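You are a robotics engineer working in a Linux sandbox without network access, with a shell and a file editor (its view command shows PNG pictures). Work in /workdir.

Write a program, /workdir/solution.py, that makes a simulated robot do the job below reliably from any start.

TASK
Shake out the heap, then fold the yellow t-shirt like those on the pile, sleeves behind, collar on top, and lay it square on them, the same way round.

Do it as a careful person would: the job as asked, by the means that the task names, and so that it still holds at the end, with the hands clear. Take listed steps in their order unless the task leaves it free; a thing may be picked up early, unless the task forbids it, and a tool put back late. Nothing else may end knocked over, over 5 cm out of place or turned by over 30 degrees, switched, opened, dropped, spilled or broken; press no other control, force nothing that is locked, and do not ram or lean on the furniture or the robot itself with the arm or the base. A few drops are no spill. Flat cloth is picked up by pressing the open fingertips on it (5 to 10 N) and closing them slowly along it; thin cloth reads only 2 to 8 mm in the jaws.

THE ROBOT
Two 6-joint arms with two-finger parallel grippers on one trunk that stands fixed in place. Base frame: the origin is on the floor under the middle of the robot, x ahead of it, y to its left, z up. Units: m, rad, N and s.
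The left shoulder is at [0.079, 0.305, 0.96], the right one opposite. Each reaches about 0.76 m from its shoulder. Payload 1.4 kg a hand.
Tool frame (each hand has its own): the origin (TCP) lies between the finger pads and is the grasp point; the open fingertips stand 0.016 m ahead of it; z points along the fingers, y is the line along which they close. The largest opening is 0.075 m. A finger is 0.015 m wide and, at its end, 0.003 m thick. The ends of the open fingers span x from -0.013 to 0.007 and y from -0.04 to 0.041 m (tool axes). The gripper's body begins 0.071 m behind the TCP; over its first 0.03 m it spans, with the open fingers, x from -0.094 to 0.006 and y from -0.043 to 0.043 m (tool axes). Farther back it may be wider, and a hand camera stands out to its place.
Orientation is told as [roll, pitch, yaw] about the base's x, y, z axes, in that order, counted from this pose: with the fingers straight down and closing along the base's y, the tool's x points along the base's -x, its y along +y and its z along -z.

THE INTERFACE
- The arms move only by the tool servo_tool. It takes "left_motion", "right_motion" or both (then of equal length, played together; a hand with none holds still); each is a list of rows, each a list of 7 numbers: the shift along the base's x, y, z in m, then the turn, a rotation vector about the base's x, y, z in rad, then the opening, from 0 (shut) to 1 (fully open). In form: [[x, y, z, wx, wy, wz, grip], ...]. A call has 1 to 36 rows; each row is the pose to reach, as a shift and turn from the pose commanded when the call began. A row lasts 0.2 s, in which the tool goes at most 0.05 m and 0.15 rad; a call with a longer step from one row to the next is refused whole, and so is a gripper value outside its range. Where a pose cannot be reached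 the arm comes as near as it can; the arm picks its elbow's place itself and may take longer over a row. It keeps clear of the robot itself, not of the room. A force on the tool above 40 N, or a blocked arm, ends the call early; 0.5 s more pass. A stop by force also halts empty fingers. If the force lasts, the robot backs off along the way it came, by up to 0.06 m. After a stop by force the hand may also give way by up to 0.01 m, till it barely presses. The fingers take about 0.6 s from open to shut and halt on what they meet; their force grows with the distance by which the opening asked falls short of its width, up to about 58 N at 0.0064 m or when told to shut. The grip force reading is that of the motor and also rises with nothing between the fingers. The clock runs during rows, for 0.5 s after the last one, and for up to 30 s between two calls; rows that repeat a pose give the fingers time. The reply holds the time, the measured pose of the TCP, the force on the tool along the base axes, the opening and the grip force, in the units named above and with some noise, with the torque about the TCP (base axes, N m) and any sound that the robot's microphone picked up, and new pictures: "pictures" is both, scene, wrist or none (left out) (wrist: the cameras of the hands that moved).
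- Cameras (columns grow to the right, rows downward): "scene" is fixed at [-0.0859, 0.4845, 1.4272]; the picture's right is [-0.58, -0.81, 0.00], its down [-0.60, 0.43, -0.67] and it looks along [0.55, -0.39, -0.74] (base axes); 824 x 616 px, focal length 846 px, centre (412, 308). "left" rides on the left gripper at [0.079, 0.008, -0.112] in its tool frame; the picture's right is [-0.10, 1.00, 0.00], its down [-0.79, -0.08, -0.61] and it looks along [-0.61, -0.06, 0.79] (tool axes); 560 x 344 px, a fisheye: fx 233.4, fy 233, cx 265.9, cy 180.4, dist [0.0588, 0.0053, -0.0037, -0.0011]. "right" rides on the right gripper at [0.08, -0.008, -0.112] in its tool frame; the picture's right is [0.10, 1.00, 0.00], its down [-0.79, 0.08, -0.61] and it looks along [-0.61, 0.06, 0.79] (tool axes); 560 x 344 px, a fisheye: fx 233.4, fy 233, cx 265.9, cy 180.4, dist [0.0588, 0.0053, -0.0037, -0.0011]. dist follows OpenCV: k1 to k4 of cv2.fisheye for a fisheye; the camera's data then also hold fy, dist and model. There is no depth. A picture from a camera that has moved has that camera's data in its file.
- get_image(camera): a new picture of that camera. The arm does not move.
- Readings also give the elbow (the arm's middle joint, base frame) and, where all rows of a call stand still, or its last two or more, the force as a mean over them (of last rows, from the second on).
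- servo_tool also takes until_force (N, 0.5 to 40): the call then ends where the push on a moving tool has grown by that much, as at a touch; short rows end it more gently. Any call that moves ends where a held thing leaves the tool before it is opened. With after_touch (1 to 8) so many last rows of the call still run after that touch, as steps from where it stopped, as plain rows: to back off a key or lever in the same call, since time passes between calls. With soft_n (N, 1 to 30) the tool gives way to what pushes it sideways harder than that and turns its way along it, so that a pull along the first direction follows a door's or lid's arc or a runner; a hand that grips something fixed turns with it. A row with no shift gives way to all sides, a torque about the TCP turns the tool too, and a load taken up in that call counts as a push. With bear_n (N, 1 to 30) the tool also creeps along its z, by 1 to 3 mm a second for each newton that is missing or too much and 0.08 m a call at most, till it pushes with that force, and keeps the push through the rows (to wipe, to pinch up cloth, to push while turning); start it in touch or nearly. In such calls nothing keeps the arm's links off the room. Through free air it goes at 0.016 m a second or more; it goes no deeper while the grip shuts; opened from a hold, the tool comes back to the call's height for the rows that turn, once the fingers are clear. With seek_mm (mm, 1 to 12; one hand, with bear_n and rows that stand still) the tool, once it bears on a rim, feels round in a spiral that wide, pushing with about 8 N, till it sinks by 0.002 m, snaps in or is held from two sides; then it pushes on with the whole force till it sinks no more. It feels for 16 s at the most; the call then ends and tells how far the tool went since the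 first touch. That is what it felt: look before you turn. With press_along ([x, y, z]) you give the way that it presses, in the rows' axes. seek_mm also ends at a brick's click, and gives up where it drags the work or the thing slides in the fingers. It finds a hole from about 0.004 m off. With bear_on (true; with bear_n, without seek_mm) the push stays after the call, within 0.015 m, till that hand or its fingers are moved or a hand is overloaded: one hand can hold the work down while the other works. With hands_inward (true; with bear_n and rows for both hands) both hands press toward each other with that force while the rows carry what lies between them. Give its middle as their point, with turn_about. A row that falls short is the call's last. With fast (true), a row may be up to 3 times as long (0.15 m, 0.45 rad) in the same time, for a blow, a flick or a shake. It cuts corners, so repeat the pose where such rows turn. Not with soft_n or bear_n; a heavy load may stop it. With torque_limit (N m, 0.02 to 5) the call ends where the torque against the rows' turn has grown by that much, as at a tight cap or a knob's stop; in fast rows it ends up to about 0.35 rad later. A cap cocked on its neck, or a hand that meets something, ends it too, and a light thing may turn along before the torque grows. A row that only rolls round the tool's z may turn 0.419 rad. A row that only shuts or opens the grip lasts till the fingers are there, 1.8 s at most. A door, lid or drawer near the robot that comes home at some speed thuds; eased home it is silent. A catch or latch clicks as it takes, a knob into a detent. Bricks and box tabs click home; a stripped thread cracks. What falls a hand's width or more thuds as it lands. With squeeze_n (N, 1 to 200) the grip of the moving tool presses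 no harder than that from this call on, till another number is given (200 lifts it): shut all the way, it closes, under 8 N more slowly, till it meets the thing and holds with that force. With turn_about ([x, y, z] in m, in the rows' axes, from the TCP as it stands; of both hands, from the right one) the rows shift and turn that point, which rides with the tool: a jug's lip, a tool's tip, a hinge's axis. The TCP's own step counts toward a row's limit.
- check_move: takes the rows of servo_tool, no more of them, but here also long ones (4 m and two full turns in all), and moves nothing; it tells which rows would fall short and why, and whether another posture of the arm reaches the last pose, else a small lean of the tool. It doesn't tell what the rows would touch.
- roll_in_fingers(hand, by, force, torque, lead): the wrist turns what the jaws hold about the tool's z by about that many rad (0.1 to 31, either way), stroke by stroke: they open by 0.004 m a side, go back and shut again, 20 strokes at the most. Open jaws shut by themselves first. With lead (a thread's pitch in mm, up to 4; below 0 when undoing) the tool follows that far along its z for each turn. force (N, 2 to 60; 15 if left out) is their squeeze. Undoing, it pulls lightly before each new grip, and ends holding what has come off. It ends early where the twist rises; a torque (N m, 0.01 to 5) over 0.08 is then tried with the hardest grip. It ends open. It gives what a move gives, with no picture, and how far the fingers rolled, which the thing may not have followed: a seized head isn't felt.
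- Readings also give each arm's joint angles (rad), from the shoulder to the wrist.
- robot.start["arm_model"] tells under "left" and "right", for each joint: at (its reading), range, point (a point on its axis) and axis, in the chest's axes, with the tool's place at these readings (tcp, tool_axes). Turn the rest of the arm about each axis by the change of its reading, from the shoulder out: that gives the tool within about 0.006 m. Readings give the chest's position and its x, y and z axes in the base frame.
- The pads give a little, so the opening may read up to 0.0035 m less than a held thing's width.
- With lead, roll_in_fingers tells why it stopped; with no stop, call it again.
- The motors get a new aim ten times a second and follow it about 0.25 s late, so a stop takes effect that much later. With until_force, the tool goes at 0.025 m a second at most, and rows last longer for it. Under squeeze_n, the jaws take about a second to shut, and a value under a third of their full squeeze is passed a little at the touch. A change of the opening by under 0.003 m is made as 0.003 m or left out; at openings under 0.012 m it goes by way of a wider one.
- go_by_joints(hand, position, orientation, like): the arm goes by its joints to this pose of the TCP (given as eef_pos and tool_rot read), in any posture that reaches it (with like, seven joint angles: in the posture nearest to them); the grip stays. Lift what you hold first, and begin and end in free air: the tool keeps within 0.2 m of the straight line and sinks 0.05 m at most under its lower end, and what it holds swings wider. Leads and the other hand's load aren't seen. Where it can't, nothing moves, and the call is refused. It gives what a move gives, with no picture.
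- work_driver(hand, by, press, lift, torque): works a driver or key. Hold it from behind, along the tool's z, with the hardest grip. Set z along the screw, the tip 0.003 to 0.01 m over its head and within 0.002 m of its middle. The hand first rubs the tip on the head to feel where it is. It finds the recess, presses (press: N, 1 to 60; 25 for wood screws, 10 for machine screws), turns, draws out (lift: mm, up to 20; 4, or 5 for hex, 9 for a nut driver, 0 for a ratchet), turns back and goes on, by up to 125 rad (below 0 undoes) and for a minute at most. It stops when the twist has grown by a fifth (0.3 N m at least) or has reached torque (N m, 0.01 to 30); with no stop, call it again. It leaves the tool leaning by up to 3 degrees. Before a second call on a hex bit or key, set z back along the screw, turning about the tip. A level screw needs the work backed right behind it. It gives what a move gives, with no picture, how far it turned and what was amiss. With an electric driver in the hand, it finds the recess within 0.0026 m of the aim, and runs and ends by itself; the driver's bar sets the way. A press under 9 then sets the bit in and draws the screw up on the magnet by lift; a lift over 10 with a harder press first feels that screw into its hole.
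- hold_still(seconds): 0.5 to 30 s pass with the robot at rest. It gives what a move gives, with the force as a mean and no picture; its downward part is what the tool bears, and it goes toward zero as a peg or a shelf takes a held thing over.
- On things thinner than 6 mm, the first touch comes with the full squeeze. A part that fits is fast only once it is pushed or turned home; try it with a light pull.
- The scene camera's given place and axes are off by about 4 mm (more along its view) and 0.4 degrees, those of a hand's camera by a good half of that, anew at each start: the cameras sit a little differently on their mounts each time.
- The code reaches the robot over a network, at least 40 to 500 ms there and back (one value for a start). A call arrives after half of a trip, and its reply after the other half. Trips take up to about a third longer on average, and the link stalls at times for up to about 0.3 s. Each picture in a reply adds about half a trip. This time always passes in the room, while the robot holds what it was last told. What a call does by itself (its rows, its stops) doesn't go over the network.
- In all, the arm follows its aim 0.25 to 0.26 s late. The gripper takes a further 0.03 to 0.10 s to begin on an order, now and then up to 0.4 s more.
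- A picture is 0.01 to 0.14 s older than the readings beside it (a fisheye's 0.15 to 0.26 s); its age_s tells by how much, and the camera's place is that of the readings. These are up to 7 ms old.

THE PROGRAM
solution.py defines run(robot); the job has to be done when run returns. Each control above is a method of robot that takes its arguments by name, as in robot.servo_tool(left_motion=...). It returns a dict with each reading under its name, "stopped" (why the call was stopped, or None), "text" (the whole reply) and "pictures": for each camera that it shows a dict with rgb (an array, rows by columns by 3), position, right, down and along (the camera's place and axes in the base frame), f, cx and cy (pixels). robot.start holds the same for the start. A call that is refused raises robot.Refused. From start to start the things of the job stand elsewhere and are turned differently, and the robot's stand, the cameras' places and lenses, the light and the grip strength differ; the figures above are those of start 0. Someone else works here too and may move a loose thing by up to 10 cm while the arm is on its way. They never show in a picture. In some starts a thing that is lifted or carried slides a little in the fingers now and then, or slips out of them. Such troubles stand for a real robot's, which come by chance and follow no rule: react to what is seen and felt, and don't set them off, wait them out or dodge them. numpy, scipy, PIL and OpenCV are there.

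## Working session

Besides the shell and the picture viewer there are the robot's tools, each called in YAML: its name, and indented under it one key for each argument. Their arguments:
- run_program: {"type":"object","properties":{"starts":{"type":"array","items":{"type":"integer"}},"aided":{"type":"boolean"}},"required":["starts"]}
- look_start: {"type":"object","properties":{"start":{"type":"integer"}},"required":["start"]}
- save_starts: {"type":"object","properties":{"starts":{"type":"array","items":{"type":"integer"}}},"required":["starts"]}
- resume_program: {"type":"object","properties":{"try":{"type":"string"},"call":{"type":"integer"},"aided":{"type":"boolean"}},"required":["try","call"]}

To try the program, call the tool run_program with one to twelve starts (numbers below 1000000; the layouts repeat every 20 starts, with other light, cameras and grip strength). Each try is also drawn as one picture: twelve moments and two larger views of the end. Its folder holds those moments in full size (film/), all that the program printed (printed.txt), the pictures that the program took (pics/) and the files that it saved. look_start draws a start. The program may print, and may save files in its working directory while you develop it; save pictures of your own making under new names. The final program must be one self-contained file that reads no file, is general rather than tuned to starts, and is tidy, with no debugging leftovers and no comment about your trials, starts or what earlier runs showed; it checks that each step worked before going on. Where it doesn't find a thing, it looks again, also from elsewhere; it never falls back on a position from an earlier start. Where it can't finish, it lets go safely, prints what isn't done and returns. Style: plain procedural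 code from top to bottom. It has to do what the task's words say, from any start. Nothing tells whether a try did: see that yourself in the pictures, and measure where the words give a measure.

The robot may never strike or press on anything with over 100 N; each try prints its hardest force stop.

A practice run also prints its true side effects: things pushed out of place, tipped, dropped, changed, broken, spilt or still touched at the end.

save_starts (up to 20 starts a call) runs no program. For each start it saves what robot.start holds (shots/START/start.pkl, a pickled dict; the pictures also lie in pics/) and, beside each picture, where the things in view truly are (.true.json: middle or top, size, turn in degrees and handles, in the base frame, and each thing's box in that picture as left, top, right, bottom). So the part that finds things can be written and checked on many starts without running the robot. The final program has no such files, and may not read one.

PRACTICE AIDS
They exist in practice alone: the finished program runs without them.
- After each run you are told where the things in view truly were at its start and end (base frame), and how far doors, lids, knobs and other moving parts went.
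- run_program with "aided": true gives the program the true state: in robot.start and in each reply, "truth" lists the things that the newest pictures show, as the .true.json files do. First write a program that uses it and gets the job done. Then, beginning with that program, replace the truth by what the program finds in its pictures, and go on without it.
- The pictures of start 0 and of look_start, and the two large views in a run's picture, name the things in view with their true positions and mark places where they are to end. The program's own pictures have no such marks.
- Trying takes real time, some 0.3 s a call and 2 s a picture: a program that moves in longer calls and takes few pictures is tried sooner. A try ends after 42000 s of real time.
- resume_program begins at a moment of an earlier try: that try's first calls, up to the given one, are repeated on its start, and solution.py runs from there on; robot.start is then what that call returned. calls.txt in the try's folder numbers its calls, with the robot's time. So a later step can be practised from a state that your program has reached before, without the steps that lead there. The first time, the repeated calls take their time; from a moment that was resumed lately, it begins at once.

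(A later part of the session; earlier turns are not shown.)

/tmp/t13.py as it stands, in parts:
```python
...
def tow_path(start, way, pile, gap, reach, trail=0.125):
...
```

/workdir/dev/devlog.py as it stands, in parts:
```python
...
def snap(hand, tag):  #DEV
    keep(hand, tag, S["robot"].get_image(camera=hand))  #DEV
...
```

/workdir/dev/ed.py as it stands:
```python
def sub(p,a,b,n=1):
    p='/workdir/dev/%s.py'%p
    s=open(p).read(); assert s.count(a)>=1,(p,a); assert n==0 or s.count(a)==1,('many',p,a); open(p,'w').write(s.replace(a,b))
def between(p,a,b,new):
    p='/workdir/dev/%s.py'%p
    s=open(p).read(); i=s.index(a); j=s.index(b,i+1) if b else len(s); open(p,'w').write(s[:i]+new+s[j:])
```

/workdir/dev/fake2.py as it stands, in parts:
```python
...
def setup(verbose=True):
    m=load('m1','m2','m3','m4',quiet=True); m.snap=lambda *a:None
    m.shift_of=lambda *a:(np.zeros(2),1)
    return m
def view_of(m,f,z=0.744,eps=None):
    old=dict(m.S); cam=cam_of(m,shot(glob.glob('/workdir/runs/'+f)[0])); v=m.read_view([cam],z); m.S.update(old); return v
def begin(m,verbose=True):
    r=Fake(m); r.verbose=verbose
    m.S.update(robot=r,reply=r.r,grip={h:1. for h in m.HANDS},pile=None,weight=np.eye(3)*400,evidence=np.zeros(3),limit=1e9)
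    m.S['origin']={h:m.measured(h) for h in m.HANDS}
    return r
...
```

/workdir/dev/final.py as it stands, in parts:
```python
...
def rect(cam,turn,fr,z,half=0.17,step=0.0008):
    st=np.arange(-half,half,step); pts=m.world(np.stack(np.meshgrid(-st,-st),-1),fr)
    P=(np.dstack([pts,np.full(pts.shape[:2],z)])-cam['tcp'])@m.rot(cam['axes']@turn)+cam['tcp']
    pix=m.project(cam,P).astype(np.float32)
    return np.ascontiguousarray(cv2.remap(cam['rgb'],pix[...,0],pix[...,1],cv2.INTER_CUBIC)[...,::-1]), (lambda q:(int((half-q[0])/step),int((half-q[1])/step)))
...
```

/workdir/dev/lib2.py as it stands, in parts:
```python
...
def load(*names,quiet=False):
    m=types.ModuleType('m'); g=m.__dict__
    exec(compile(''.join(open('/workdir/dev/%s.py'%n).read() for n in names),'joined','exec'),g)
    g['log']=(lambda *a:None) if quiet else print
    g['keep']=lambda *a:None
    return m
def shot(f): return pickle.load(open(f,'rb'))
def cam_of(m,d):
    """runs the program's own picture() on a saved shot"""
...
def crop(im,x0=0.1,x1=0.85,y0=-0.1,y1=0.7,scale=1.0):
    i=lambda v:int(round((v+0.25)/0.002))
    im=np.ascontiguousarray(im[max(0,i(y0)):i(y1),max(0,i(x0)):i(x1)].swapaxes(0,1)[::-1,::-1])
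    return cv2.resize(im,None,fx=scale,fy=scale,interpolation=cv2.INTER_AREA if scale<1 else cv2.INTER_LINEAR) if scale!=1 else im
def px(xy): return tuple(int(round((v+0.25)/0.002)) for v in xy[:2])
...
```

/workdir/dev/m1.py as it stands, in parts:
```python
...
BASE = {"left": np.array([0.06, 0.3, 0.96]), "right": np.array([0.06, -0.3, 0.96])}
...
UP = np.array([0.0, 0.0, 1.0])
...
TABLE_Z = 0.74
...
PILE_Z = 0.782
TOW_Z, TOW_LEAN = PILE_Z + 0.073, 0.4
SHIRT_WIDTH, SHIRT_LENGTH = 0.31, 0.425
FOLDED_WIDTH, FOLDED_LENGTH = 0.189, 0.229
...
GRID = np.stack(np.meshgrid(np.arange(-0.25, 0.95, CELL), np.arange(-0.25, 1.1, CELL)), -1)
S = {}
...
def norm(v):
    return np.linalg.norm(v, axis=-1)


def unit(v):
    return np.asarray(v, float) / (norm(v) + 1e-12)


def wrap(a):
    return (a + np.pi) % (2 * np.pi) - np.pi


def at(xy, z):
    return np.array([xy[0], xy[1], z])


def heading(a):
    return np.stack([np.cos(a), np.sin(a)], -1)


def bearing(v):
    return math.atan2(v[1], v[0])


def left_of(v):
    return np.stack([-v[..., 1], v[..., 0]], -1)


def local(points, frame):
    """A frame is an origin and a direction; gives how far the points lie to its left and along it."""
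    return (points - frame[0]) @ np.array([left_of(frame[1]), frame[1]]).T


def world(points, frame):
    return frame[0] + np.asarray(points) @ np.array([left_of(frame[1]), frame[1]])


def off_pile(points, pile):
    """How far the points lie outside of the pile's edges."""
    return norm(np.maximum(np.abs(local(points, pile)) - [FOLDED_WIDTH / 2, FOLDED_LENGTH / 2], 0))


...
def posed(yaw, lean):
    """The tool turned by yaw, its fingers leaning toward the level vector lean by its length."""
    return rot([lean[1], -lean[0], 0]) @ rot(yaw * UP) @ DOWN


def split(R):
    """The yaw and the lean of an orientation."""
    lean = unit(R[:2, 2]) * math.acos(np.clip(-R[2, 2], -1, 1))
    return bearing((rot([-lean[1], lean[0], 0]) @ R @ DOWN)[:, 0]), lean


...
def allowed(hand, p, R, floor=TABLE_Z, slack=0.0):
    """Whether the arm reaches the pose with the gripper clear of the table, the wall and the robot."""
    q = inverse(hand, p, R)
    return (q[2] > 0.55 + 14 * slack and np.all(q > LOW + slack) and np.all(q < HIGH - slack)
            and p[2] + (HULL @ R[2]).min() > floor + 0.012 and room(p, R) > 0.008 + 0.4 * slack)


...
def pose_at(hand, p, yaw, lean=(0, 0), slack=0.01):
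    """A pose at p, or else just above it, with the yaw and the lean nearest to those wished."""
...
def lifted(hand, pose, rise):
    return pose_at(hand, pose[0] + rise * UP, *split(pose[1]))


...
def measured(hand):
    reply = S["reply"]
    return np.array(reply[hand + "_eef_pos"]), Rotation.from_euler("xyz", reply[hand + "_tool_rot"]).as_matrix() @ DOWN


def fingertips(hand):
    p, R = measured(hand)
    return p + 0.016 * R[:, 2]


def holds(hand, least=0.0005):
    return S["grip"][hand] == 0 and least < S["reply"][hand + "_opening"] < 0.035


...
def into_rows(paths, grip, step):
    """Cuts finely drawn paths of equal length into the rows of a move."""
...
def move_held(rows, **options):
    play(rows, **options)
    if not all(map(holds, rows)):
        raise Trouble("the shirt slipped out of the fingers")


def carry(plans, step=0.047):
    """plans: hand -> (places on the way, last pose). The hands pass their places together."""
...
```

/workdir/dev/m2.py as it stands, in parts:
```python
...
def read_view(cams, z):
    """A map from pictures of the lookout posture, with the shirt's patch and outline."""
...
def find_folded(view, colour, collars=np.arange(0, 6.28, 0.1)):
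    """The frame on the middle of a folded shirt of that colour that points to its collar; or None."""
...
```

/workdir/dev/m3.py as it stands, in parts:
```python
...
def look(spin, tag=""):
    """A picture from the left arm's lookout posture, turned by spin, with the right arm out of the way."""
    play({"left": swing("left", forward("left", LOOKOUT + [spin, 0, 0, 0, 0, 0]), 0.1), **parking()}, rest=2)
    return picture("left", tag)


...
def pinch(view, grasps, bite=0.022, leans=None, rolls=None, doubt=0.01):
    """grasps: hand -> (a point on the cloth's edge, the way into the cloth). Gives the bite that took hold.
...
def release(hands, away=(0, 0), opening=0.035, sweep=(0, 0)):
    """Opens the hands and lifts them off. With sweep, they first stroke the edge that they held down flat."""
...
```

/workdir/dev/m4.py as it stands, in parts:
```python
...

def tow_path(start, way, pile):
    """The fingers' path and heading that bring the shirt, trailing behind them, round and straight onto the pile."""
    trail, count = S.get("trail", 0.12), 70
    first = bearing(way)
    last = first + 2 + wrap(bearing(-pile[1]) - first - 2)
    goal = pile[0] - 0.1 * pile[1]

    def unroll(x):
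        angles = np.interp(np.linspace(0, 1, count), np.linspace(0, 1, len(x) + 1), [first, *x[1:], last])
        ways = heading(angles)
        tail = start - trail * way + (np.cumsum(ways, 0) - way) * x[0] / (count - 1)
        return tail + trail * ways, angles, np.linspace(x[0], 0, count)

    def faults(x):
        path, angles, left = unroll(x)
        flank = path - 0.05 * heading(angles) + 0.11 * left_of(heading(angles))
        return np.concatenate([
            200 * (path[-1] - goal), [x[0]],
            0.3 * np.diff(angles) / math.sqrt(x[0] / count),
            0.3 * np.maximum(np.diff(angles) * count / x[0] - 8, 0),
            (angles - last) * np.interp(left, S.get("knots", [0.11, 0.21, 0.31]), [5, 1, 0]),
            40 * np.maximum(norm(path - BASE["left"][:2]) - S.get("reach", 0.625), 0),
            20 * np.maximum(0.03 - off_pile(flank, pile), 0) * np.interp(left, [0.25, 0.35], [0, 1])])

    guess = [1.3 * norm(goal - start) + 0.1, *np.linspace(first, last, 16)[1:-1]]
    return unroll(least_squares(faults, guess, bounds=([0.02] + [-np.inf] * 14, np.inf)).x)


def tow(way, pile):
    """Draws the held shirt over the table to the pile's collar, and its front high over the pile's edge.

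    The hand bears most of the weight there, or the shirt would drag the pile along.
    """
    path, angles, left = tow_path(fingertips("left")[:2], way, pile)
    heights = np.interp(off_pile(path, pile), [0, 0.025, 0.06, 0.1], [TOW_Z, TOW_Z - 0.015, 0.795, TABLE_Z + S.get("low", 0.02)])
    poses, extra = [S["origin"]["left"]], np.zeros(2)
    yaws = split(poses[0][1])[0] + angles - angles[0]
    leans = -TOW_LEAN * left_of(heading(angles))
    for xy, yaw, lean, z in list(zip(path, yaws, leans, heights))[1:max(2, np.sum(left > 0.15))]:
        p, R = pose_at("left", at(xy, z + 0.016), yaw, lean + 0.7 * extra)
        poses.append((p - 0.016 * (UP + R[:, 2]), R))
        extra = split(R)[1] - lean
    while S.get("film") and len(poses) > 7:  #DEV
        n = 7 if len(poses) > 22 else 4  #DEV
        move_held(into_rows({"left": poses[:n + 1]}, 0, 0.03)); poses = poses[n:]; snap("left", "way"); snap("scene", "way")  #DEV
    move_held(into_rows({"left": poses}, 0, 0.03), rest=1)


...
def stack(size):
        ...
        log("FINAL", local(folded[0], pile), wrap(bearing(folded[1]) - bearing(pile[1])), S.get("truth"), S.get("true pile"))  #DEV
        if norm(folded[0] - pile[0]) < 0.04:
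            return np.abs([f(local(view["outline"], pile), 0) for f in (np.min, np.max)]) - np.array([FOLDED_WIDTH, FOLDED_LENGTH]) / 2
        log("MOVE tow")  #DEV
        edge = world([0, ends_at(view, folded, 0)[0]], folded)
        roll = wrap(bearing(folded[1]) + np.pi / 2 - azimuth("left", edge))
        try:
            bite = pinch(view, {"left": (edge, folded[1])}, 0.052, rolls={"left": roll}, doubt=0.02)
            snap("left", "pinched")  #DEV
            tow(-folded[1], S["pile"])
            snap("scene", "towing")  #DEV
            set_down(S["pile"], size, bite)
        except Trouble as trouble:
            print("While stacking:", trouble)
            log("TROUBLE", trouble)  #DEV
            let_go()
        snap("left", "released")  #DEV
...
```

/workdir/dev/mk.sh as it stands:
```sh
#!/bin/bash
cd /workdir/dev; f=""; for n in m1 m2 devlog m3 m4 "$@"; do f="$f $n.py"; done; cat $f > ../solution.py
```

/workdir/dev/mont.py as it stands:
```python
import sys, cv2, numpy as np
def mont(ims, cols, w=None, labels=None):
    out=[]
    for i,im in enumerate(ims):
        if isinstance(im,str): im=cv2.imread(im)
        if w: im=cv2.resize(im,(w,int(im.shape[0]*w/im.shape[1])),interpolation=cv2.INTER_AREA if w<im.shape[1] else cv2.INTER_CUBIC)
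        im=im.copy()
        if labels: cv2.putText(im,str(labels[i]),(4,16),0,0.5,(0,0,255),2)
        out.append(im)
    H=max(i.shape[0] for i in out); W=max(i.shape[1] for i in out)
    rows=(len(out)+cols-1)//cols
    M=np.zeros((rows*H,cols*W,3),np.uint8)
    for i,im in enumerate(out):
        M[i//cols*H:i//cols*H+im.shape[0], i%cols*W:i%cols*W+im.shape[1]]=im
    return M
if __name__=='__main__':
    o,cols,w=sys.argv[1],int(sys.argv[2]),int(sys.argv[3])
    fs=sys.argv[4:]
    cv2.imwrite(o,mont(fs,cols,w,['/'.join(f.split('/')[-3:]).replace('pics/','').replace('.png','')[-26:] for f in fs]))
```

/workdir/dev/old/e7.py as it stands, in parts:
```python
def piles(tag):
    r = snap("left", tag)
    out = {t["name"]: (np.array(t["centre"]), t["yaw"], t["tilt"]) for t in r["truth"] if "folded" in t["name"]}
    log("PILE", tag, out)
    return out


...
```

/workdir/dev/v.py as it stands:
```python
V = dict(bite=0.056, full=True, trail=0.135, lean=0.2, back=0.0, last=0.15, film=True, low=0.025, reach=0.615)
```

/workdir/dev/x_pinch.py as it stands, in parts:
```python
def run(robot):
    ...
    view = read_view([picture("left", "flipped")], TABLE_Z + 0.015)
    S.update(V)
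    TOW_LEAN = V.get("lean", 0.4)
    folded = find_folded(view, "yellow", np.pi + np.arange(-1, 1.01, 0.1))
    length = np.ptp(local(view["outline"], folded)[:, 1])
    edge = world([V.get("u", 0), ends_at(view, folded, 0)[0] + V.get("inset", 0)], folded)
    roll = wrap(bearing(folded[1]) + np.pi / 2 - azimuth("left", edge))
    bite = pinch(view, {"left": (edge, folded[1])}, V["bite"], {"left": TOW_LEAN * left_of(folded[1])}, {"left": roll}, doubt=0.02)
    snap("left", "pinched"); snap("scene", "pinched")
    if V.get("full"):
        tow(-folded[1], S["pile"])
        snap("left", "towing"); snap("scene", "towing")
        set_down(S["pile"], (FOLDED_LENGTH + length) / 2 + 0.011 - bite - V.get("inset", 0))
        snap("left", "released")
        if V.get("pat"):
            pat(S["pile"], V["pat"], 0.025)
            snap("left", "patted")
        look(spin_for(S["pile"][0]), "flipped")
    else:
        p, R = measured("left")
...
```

View /workdir/view/a.png

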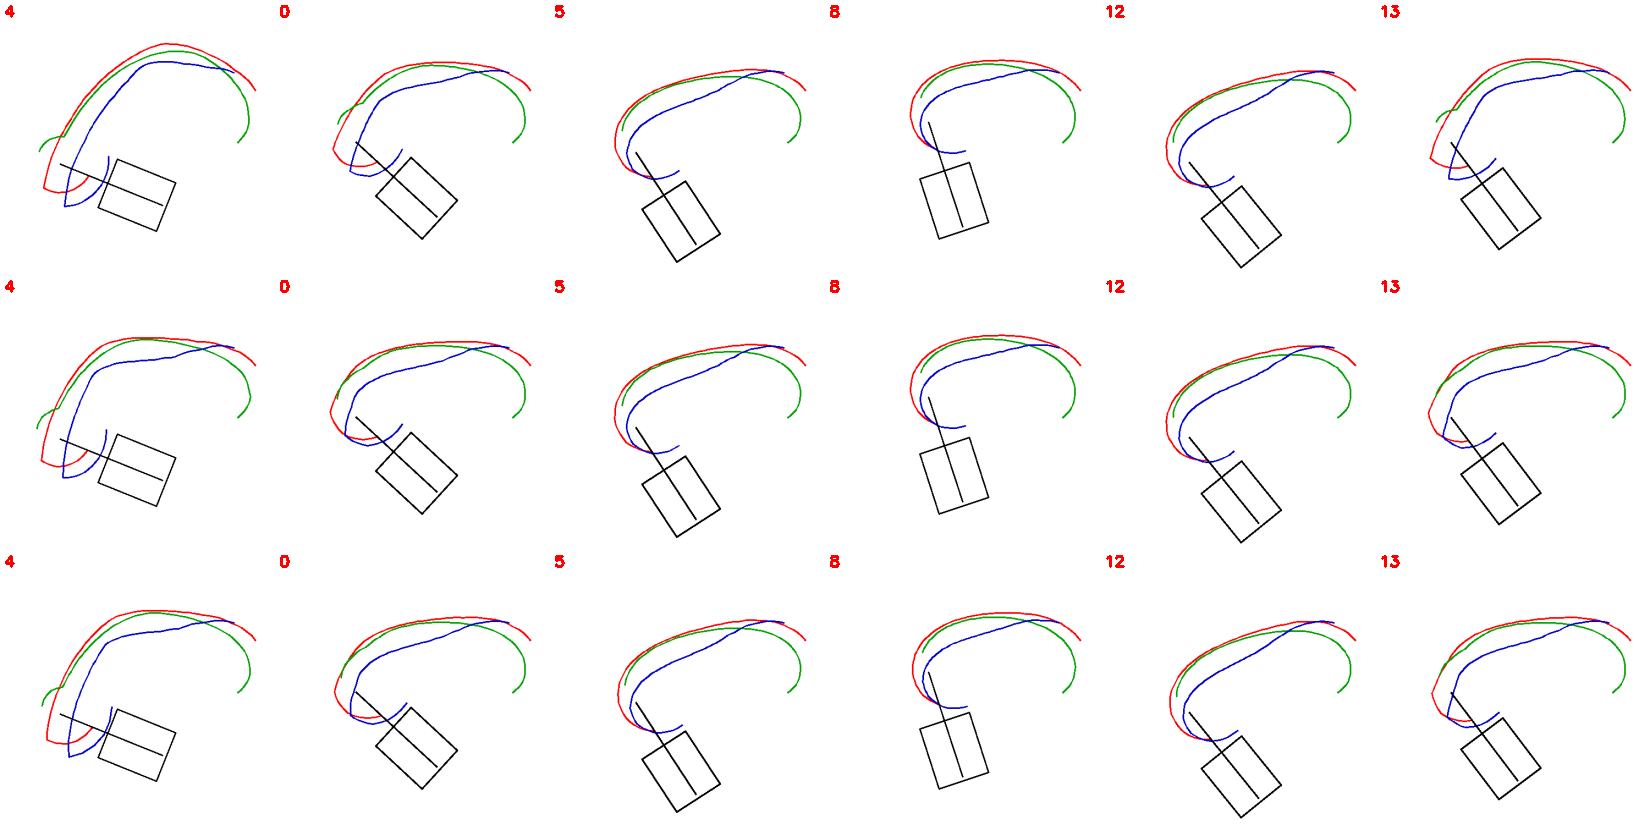

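```bash
cd /workdir/dev; python3 - <<'EOF'
from ed import *
between('m4','def tow_path','def pat','''def tow_path(start, way, pile, trail):
    """The fingers' path and the shirt's heading that bring it round to lie straight before the pile's collar.

    The shirt follows like a trailer with its axle trail behind the fingers.
    """
    count, first = 70, bearing(way)
    last = first + 2 + wrap(bearing(-pile[1]) - first - 2)
    goal = world([0, FOLDED_LENGTH / 2 + S.get("gap", 0.07)], pile)

    def unroll(x):
        angles = np.interp(np.linspace(0, 1, count), np.linspace(0, 1, len(x)), [first, *x[1:]])
        ways = heading(angles)
        return start + (np.cumsum(ways, 0) - way) * x[0] / (count - 1) + trail * (ways - way), angles

    def faults(x):
        path, angles = unroll(x)
        flank = [path + ahead * heading(angles) + 0.1 * left_of(heading(angles)) for ahead in (0.03, -0.06, -0.15)]
        return np.concatenate([
            200 * (path[-1] - goal), [x[0], 10 * (angles[-1] - last)],
            0.15 * np.diff(angles) / math.sqrt(x[0] / count),
            40 * np.maximum(norm(path - BASE["left"][:2]) - S.get("reach", 0.63), 0),
            20 * np.maximum(0.02 - off_pile(np.vstack(flank), pile), 0)])

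    guess = [1.3 * norm(goal - start) + 0.1, *np.linspace(first, last, 16)[1:]]
    return unroll(least_squares(faults, guess, bounds=([0.02] + [-np.inf] * 15, np.inf)).x)


def tow(way, pile):
    """Draws the held shirt flat over the table until it lies before the pile's collar."""
    carry({"left": ([], lifted("left", measured("left"), 0.022))}, 0.012)
    path, angles = tow_path(fingertips("left")[:2], way, pile, 0.11 if holds("left", 0.0051) else 0.135)
    poses, extra = [S["origin"]["left"]], np.zeros(2)
    yaws = split(poses[0][1])[0] + angles - angles[0]
    for xy, yaw, lean in list(zip(path, yaws, -TOW_LEAN * left_of(heading(angles))))[1:]:
        p, R = pose_at("left", at(xy, TABLE_Z + 0.038), yaw, lean + 0.7 * extra)
        poses.append((p - 0.016 * (UP + R[:, 2]), R))
        extra = split(R)[1] - lean
    move_held(into_rows({"left": poses}, 0, 0.035), rest=1)


def set_down(pile, length):
    """Draws the shirt steeply up the pile's edge, so that it does not drag the pile along, and lowers it about its tail.

    length is how far the tail lies behind the fingers.
    """
    arc = [(length - slack) * heading(angle) for slack, angle in ((0.06, 0.8), (0.014, 0.76), (0.011, 0.56), (0.006, 0.35), (-0.002, 0.15))]
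    R = posed(split(measured("left")[1])[0], S.get("endlean", TOW_LEAN) * left_of(pile[1]))
    places = [at(world([0, FOLDED_LENGTH / 2 - gone], pile), PILE_Z + height) - 0.016 * R[:, 2]
              for gone, height in [(-0.035, 0.055), (0, 0.073), *arc]]
    while not allowed("left", places[-1], R) and norm(places[-1] - places[-2]) > 0.02:
        places[-1] = places[-1] + 0.002 * at(pile[1], 0.5)
    while S.get("film") and len(places) > 3:  #DEV
        carry({"left": ([], pose_at("left", places.pop(0), *split(R), slack=0))}, 0.03); snap("left", "towing")  #DEV
    carry({"left": (places[:-1], pose_at("left", places[-1], *split(R), slack=0))}, 0.03)
    snap("left", "laid")  #DEV
    release(["left"], opening=0.025, sweep=-0.025 * pile[1] * allowed("left", places[-1] - at(0.03 * pile[1], 0), R))


''')
sub('m1','TOW_Z, TOW_LEAN = PILE_Z + 0.073, 0.4','TOW_LEAN = 0.3')
sub('x_pinch','snap("left", "towing"); snap("scene", "towing")','snap("left", "way")')
sub('x_pinch','snap("left", "pinched"); snap("scene", "pinched")','snap("left", "pinched")')
EOF
cat > /tmp/t17.py <<'EOF'
import sys,time; sys.path.insert(0,'/workdir/dev')
from fake2 import *
m=setup(); r=begin(m,False)
v3=view_of(m,'014_start10/shot_*flipped.pkl',0.755)
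P=pickle.load(open('/tmp/piles.pkl','rb')); ims=[]
for k,t in P.items():
  for off in ((0,0),(0.008,-0.012)):
    pile=(np.array(t['centre'][:2])+off,m.heading(np.radians(t['yaw']+90))); m.S['pile']=pile; m.look(0); print('==',k,off,end=' ')
    way=m.heading(-0.33)
    m.pinch(v3,{'left':(np.array([0.51,0.16]),-way)},0.052,{'left':-m.TOW_LEAN*m.left_of(way)},rolls={'left':-1.5})
    t0=time.time(); path,ang=m.tow_path(m.fingertips('left')[:2],way,pile,0.135 if off==(0,0) else 0.11); t1=time.time()-t0
    print('r %.3f'%m.norm(path-m.BASE['left'][:2]).max(),m.local(path[-1],pile).round(3),'ang %.2f'%m.wrap(ang[-1]-m.bearing(-pile[1])),'cpu %.2f'%t1,end=' ')
    t0=r.r['t']; m.tow(way,pile); print('t %.1f'%(r.r['t']-t0),'yaw err %.2f'%m.wrap(m.split(m.measured('left')[1])[0]-m.bearing(pile[1])-np.pi/2)); m.set_down(pile,0.186)
    if off==(0,0):
        im=np.full((*m.GRID.shape[:2],3),255,np.uint8)
        for pts,col in ((path,(0,0,255)),(path-0.2*m.heading(ang),(0,160,0)),(path+0.03*m.heading(ang)+0.095*m.left_of(m.heading(ang)),(200,0,0)),(m.world(np.array([[1,1],[1,-1],[-1,-1],[-1,1],[1,1]])*[0.0945,0.1145],pile),(0,0,0)),(m.world([[0,-0.1],[0,0.3]],pile),(0,0,0))):
            cv2.polylines(im,[np.int32([px(q) for q in pts])],False,col,2)
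        ims.append(crop(im,-0.2,0.8,0.1,1.1,0.5))
cv2.imwrite('/workdir/view/a.png',mont(ims,7,None,[str(k) for k in P]))
EOF
python3 /tmp/t17.py; echo 'V = dict(bite=0.052, full=True, lean=0.3, film=True)' > v.py; ./mk.sh x_pinch v
```

```text
== 0 (0, 0) r 0.631 [-0.     0.184] ang -0.01 cpu 0.08 t 10.9 yaw err 0.00
== 0 (0.008, -0.012) r 0.630 [-0.     0.184] ang -0.00 cpu 0.05 t 10.7 yaw err 0.01
== 1 (0, 0) r 0.630 [-0.     0.184] ang -0.00 cpu 0.06 t 10.1 yaw err 0.01
== 1 (0.008, -0.012) r 0.618 [-0.     0.184] ang -0.00 cpu 0.09 t 10.1 yaw err 0.01
== 2 (0, 0) r 0.630 [-0.     0.184] ang -0.00 cpu 0.08 t 10.5 yaw err 0.01
== 2 (0.008, -0.012) r 0.598 [-0.     0.184] ang -0.00 cpu 0.10 t 10.3 yaw err 0.01
== 3 (0, 0) r 0.630 [-0.     0.184] ang -0.00 cpu 0.06 t 10.5 yaw err 0.01
== 3 (0.008, -0.012) r 0.607 [-0.     0.184] ang -0.00 cpu 0.06 t 10.5 yaw err 0.01
== 4 (0, 0) r 0.673 [-0.001  0.174] ang -0.31 cpu 0.06 t 12.5 yaw err -0.29
== 4 (0.008, -0.012) r 0.640 [-0.     0.183] ang -0.03 cpu 0.06 t 12.5 yaw err -0.21
== 5 (0, 0) r 0.630 [-0.     0.184] ang -0.00 cpu 0.06 t 10.3 yaw err 0.01
== 5 (0.008, -0.012) r 0.598 [-0.     0.184] ang -0.00 cpu 0.05 t 10.1 yaw err 0.01
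== 6 (0, 0) r 0.670 [-0.002  0.175] ang -0.41 cpu 0.05 t 12.1 yaw err -0.40
== 6 (0.008, -0.012) r 0.653 [-0.001  0.18 ] ang -0.11 cpu 0.04 t 12.1 yaw err -0.33
== 7 (0, 0) r 0.632 [-0.     0.184] ang -0.03 cpu 0.06 t 10.5 yaw err -0.02
== 7 (0.008, -0.012) r 0.630 [-0.     0.184] ang -0.00 cpu 0.05 t 10.3 yaw err 0.00
== 8 (0, 0) r 0.630 [-0.     0.184] ang -0.00 cpu 0.04 t 9.0 yaw err 0.01
== 8 (0.008, -0.012) r 0.600 [-0.     0.184] ang -0.00 cpu 0.06 t 8.8 yaw err 0.01
== 10 (0, 0) r 0.630 [-0.     0.184] ang -0.01 cpu 0.07 t 10.9 yaw err 0.01
== 10 (0.008, -0.012) r 0.630 [-0.     0.184] ang -0.00 cpu 0.06 t 10.7 yaw err 0.01
== 11 (0, 0) r 0.645 [-0.001  0.181] ang -0.10 cpu 0.05 t 11.1 yaw err -0.09
== 11 (0.008, -0.012) r 0.630 [-0.     0.184] ang -0.01 cpu 0.05 t 11.1 yaw err -0.05
== 12 (0, 0) r 0.616 [-0.     0.184] ang -0.00 cpu 0.05 t 10.3 yaw err 0.01
== 12 (0.008, -0.012) r 0.578 [-0.     0.184] ang -0.00 cpu 0.05 t 10.1 yaw err 0.01
== 13 (0, 0) r 0.634 [-0.     0.184] ang -0.04 cpu 0.05 t 10.7 yaw err -0.02
== 13 (0.008, -0.012) r 0.630 [-0.     0.184] ang -0.00 cpu 0.06 t 10.7 yaw err 0.00
== 14 (0, 0) r 0.681 [-0.001  0.171] ang -0.65 cpu 0.08 t 12.1 yaw err -0.64
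== 14 (0.008, -0.012) r 0.677 [-0.001  0.174] ang -0.31 cpu 0.04 t 12.1 yaw err -0.57
== 15 (0, 0) r 0.675 [-0.002  0.173] ang -0.53 cpu 0.04 t 11.9 yaw err -0.52
== 15 (0.008, -0.012) r 0.665 [-0.002  0.177] ang -0.22 cpu 0.06 t 11.9 yaw err -0.46
== 16 (0, 0) r 0.633 [-0.     0.184] ang -0.03 cpu 0.07 t 11.1 yaw err -0.01
== 16 (0.008, -0.012) r 0.630 [-0.     0.184] ang -0.00 cpu 0.04 t 10.9 yaw err 0.00
== 17 (0, 0) r 0.632 [-0.     0.184] ang -0.02 cpu 0.05 t 11.7 yaw err -0.00
== 17 (0.008, -0.012) r 0.630 [-0.     0.184] ang -0.00 cpu 0.06 t 11.5 yaw err 0.01
== 18 (0, 0) r 0.655 [-0.001  0.179] ang -0.19 cpu 0.06 t 11.7 yaw err -0.18
== 18 (0.008, -0.012) r 0.631 [-0.     0.184] ang -0.01 cpu 0.05 t 11.5 yaw err -0.11
== 19 (0, 0) r 0.568 [-0.     0.184] ang -0.00 cpu 0.04 t 8.0 yaw err 0.01
== 19 (0.008, -0.012) r 0.544 [-0.     0.184] ang -0.00 cpu 0.04 t 8.0 yaw err 0.01
```

resume_program:
  try: "028_start40"
  call: 129
  aided: true

```text
start 40: the program ran to its end; ended at 330 s after 24 calls; force stops 0; side effects: none; picture: runs/038_start40/film.png
truly, at the start (base frame, m): yellow t-shirt middle [0.317, 0.342, 0.767], its own corners (two of the hem, then the upper outer ends) [[0.336, 0.289, 0.742], [0.386, 0.355, 0.742], [0.398, 0.397, 0.741], [0.277, 0.26, 0.741]], the middle of its top edge [0.285, 0.442, 0.749], 20% lying open; folded white t-shirt middle [0.078, 0.584, 0.771], turned -43.0 degrees; folded blue t-shirt middle [0.082, 0.595, 0.75], turned -46.0 degrees
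truly, at the end (base frame, m): yellow t-shirt middle [0.072, 0.575, 0.798], its own corners (two of the hem, then the upper outer ends) [[0.113, 0.681, 0.791], [0.211, 0.57, 0.766], [0.122, 0.559, 0.786], [0.087, 0.609, 0.79]], the middle of its top edge [0.155, 0.637, 0.798], 28% lying open
['open 0.0704', 'open 0.0704', 'open 0.0044', 'open 0.0044', 'open 0.0039', 'open 0.0039', 'open 0.0039', 'open 0.0039', 'open 0.0039', 'open 0.0039', 'open 0.0039', 'open 0.0251', 'open 0.008 ', 'open 0.0069']
```

```bash
cd /workdir; cat > dev/way.py <<'EOF'
"""way.py runs -> wrist views along the tow and the final view"""
import sys; sys.path.insert(0,'/workdir/dev')
from lib2 import *
import final
m=final.m; ims=[]; names=[]
pile=(np.array([0.067,0.587]),m.unit([0.684,0.729]))
dp=shot(sorted(glob.glob('/workdir/runs/028_start40/shot_*_left_pile.pkl'))[-1])
for r in sys.argv[1:]:
  for f in sorted(glob.glob(r+'/shot_*_left_*.pkl'))[2:]:
    d=shot(f)
    if d['tag'] in ('pinched','way','towing','laid'):
        p,R=d['pose']; way=m.heading(m.split(R)[0]-np.pi/2)
        im,P=final.rect(cam_of(m,d),np.zeros(3),(p[:2]+0.07*way,way),0.765 if d['tag']!='laid' else 0.8,0.17,0.001); ims.append(im); names.append('%s %.1f z%.3f l%.2f'%(d['tag'],1000*d['opening'],p[2]-0.756,m.split(R)[1]@m.left_of(way)))
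    elif d['tag'] in ('released','flipped'):
        fr,eps=pile,np.zeros(3)
        if d['tag']=='flipped': fr=m.find_folded(m.read_view([cam_of(m,dp)],m.PILE_Z-0.01),'pale'); eps=dp['eps']
        im,P=final.rect(cam_of(m,d),eps,fr,0.797,0.17,0.001); cv2.rectangle(im,P((0.0945,0.1145)),P((-0.0945,-0.1145)),(0,0,255),1); ims.append(im); names.append(r[5:8]+d['tag'])
cv2.imwrite('/workdir/view/a.png',mont(ims,5,None,names))
EOF
python3 dev/way.py runs/038_start40; grep -v folded runs/038_start40/log.txt | grep -v scene | cut -c1-200
```

```text
SNAP 1 flipped left [[0.358, 0.153, 0.754], [0.396, 0.309, 0.742], [0.416, 0.263, 0.749], [0.414, 0.195, 0.745]] [0.34, 0.211, 0.742] 0.31 0.774
FOLDED yellow (array([0.44 , 0.216]), array([-0.993, -0.117])) score 0.80 print [-0.004 -0.025] 0.003012
PINCH left (array([0.551, 0.229]), array([-0.993, -0.117])) (-1.4406516661333586, array([-0.054, -0.289])) r 0.480 opening 0.070
  t=303.6 (11s) left to [0.535 0.229 0.817] y-1.4 [-0.1 -0.3] err [-0.003 -0.001  0.003] [-0.004 -0.001  0.007] F [-0.7, -0.1, 1.7] open 0.0704   
shift left [-0.004 -0.004] agree 0.99
eps [ 0.018 -0.008  0.019]
  t=305.6 (20s) left to [0.531 0.225 0.753] y-1.4 [-0.1 -0.3] err [ 0.    -0.     0.004] [-0.004  0.001  0.001] F [1.1, -0.7, 8.2] open 0.0704   
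  t=307.7 (42s) left to [0.496 0.22  0.753] y-1.4 [-0.1 -0.3] err [0.009 0.    0.004] [-0.004 -0.037 -0.002] F [4.4, 1.0, 9.8] open 0.0044   
SNAP 3 pinched left [[0.362, 0.155, 0.755], [0.4, 0.308, 0.742], [0.421, 0.262, 0.747], [0.42, 0.196, 0.745]] [0.346, 0.211, 0.743] 0.29 0.778
  t=309.0 (28s) left to [0.505 0.221 0.779] y-1.4 [-0.  -0.3] err [-0.     0.001 -0.004] [-0.     0.     0.002] F [4.6, 0.0, -1.2] open 0.0044   
  t=316.9 (157s) left to [0.182 0.754 0.777] y2.1 [-0.1  0.3] err [0. 0. 0.] [ 0.004  0.    -0.021] F [2.1, 8.0, -2.5] open 0.0039   
  t=318.1 (19s) left to [0.196 0.717 0.777] y2.4 [-0.2  0.3] err [0.    0.002 0.001] [ 0.001 -0.004 -0.021] F [2.1, 5.3, -1.5] open 0.0039   
SNAP 4 way left [[0.271, 0.871, 0.754], [0.333, 0.723, 0.742], [0.289, 0.747, 0.745], [0.251, 0.801, 0.745]] [0.316, 0.829, 0.743] 0.28 0.79
  t=319.4 (19s) left to [0.173 0.693 0.852] y2.4 [-0.2  0.2] err [ 0.001 -0.001 -0.001] [-0.002  0.004  0.007] F [3.9, 4.8, -3.1] open 0.0039   
SNAP 5 towing left [[0.227, 0.824, 0.752], [0.293, 0.677, 0.742], [0.241, 0.697, 0.749], [0.215, 0.751, 0.752]] [0.279, 0.783, 0.744] 0.25 0.862
  t=320.5 (17s) left to [0.149 0.667 0.87 ] y2.4 [-0.2  0.2] err [0.001 0.    0.001] [-0.     0.006  0.003] F [2.5, 5.0, -1.4] open 0.0039   
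SNAP 6 towing left [[0.194, 0.79, 0.752], [0.261, 0.645, 0.742], [0.209, 0.665, 0.76], [0.184, 0.718, 0.761]] [0.246, 0.75, 0.744] 0.23 0.882
  t=322.0 (23s) left to [0.088 0.602 0.889] y2.4 [-0.2  0.2] err [-0.001 -0.     0.002] [ 0.002 -0.003 -0.001] F [3.0, 4.8, -0.6] open 0.0039   
SNAP 7 towing left [[0.158, 0.723, 0.755], [0.236, 0.603, 0.744], [0.166, 0.613, 0.796], [0.138, 0.665, 0.797]] [0.198, 0.679, 0.765] 0.23 0.902
  t=323.1 (18s) left to [0.063 0.575 0.917] y2.4 [-0.2  0.2] err [ 0.     0.001 -0.001] [ 0.004 -0.001 -0.002] F [1.9, 5.9, 0.5] open 0.0039   
SNAP 8 towing left [[0.117, 0.697, 0.789], [0.214, 0.57, 0.766], [0.127, 0.574, 0.806], [0.101, 0.627, 0.806]] [0.166, 0.652, 0.794] 0.22 0.926
  t=324.6 (28s) left to [0.021 0.531 0.826] y2.4 [-0.2  0.2] err [ 0.    -0.     0.002] [ 0.006 -0.003  0.002] F [1.7, 0.8, 2.1] open 0.0039   
SNAP 9 laid left [[0.114, 0.68, 0.793], [0.211, 0.57, 0.767], [0.122, 0.559, 0.786], [0.087, 0.609, 0.791]] [0.155, 0.636, 0.8] 0.26 0.838
  t=327.1 (35s) left to [0.012 0.505 0.949] y2.4 [-0.2  0.2] err [ 0.    -0.002 -0.004] [-0.012  0.004  0.004] F [-1.6, -0.1, -2.7] open 0.0251   
SNAP 10 released left [[0.113, 0.681, 0.791], [0.211, 0.57, 0.766], [0.122, 0.559, 0.786], [0.087, 0.609, 0.79]] [0.155, 0.637, 0.798] 0.28 0.837
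  t=330.2 (9s) left to [0.076 0.66  1.251] y-2.8 [-0.   0.8] err [-0.002 -0.001  0.002] [0.008 0.004 0.003] F [-0.4, -1.3, -4.0] open 0.008   
  t=330.2 (9s) right to [ 0.38 -0.23  0.98] y0.3 [0. 0.] err [-0.001 -0.     0.001] [-0.002 -0.001 -0.001] F [-4.3, -1.2, -0.9] open 0.0069   
SNAP 11 flipped left [[0.113, 0.681, 0.791], [0.211, 0.57, 0.766], [0.122, 0.559, 0.786], [0.087, 0.609, 0.79]] [0.155, 0.637, 0.798] 0.28 0.837
```

View /workdir/view/a.png

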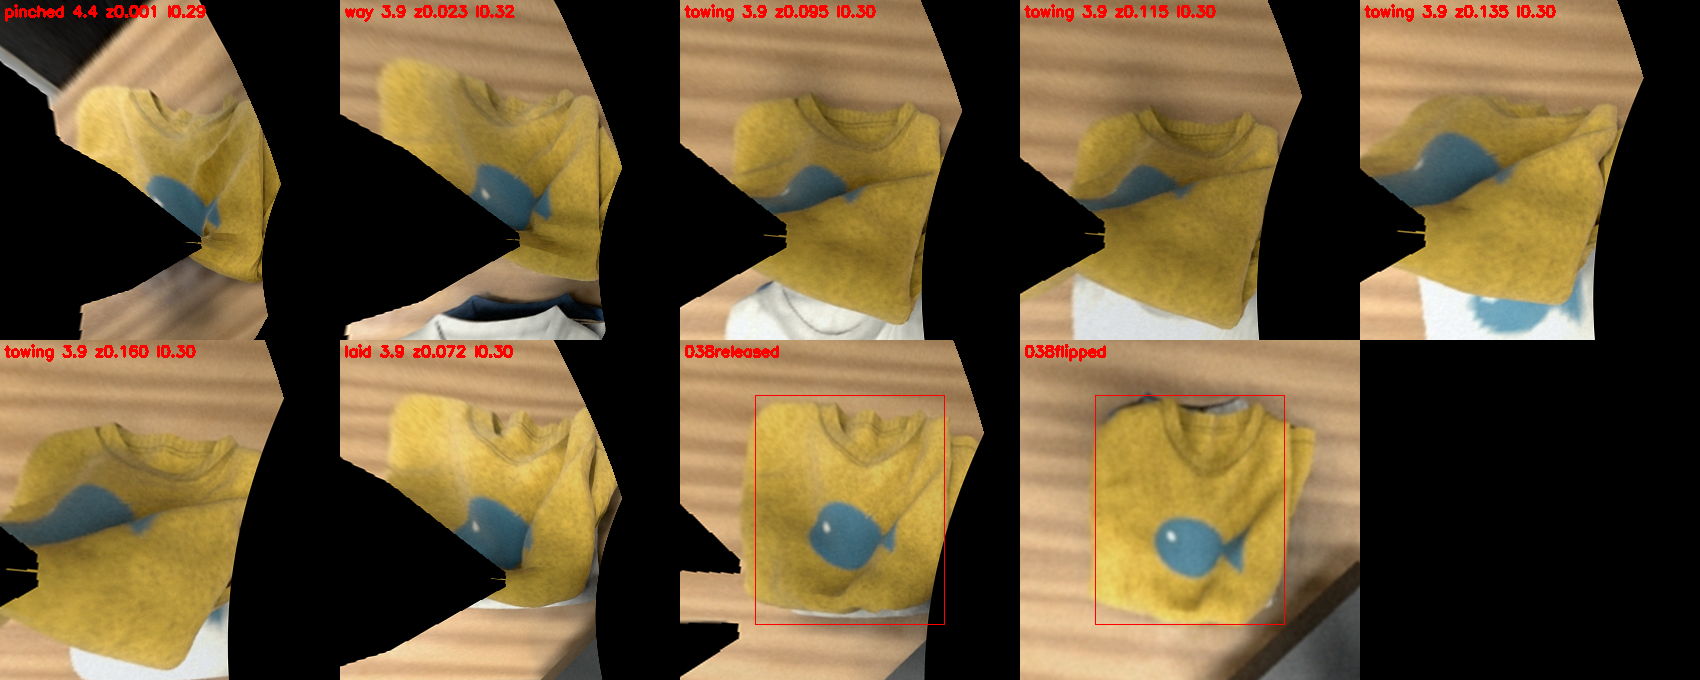

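```bash
cd /workdir; cat > /tmp/t20.py <<'EOF'
import sys,glob; sys.path.insert(0,'/workdir/dev')
from lib2 import *
ims=[];names=[]
fs=sorted(glob.glob('runs/028*/shot_*_scene_hang.pkl'))
for f in fs[::max(1,len(fs)//8)][:8]:
    ims.append(cv2.resize(shot(f)['cam']['rgb'][...,::-1],(618,462))); names.append(f[5:30])
ims.append(cv2.resize(cv2.imread('start0/pics/000_scene.png'),(618,462))); names.append('start')
cv2.imwrite('/workdir/view/a.png',mont(ims,3,None,names))
EOF
python3 /tmp/t20.py
```

```text
(no output)
```

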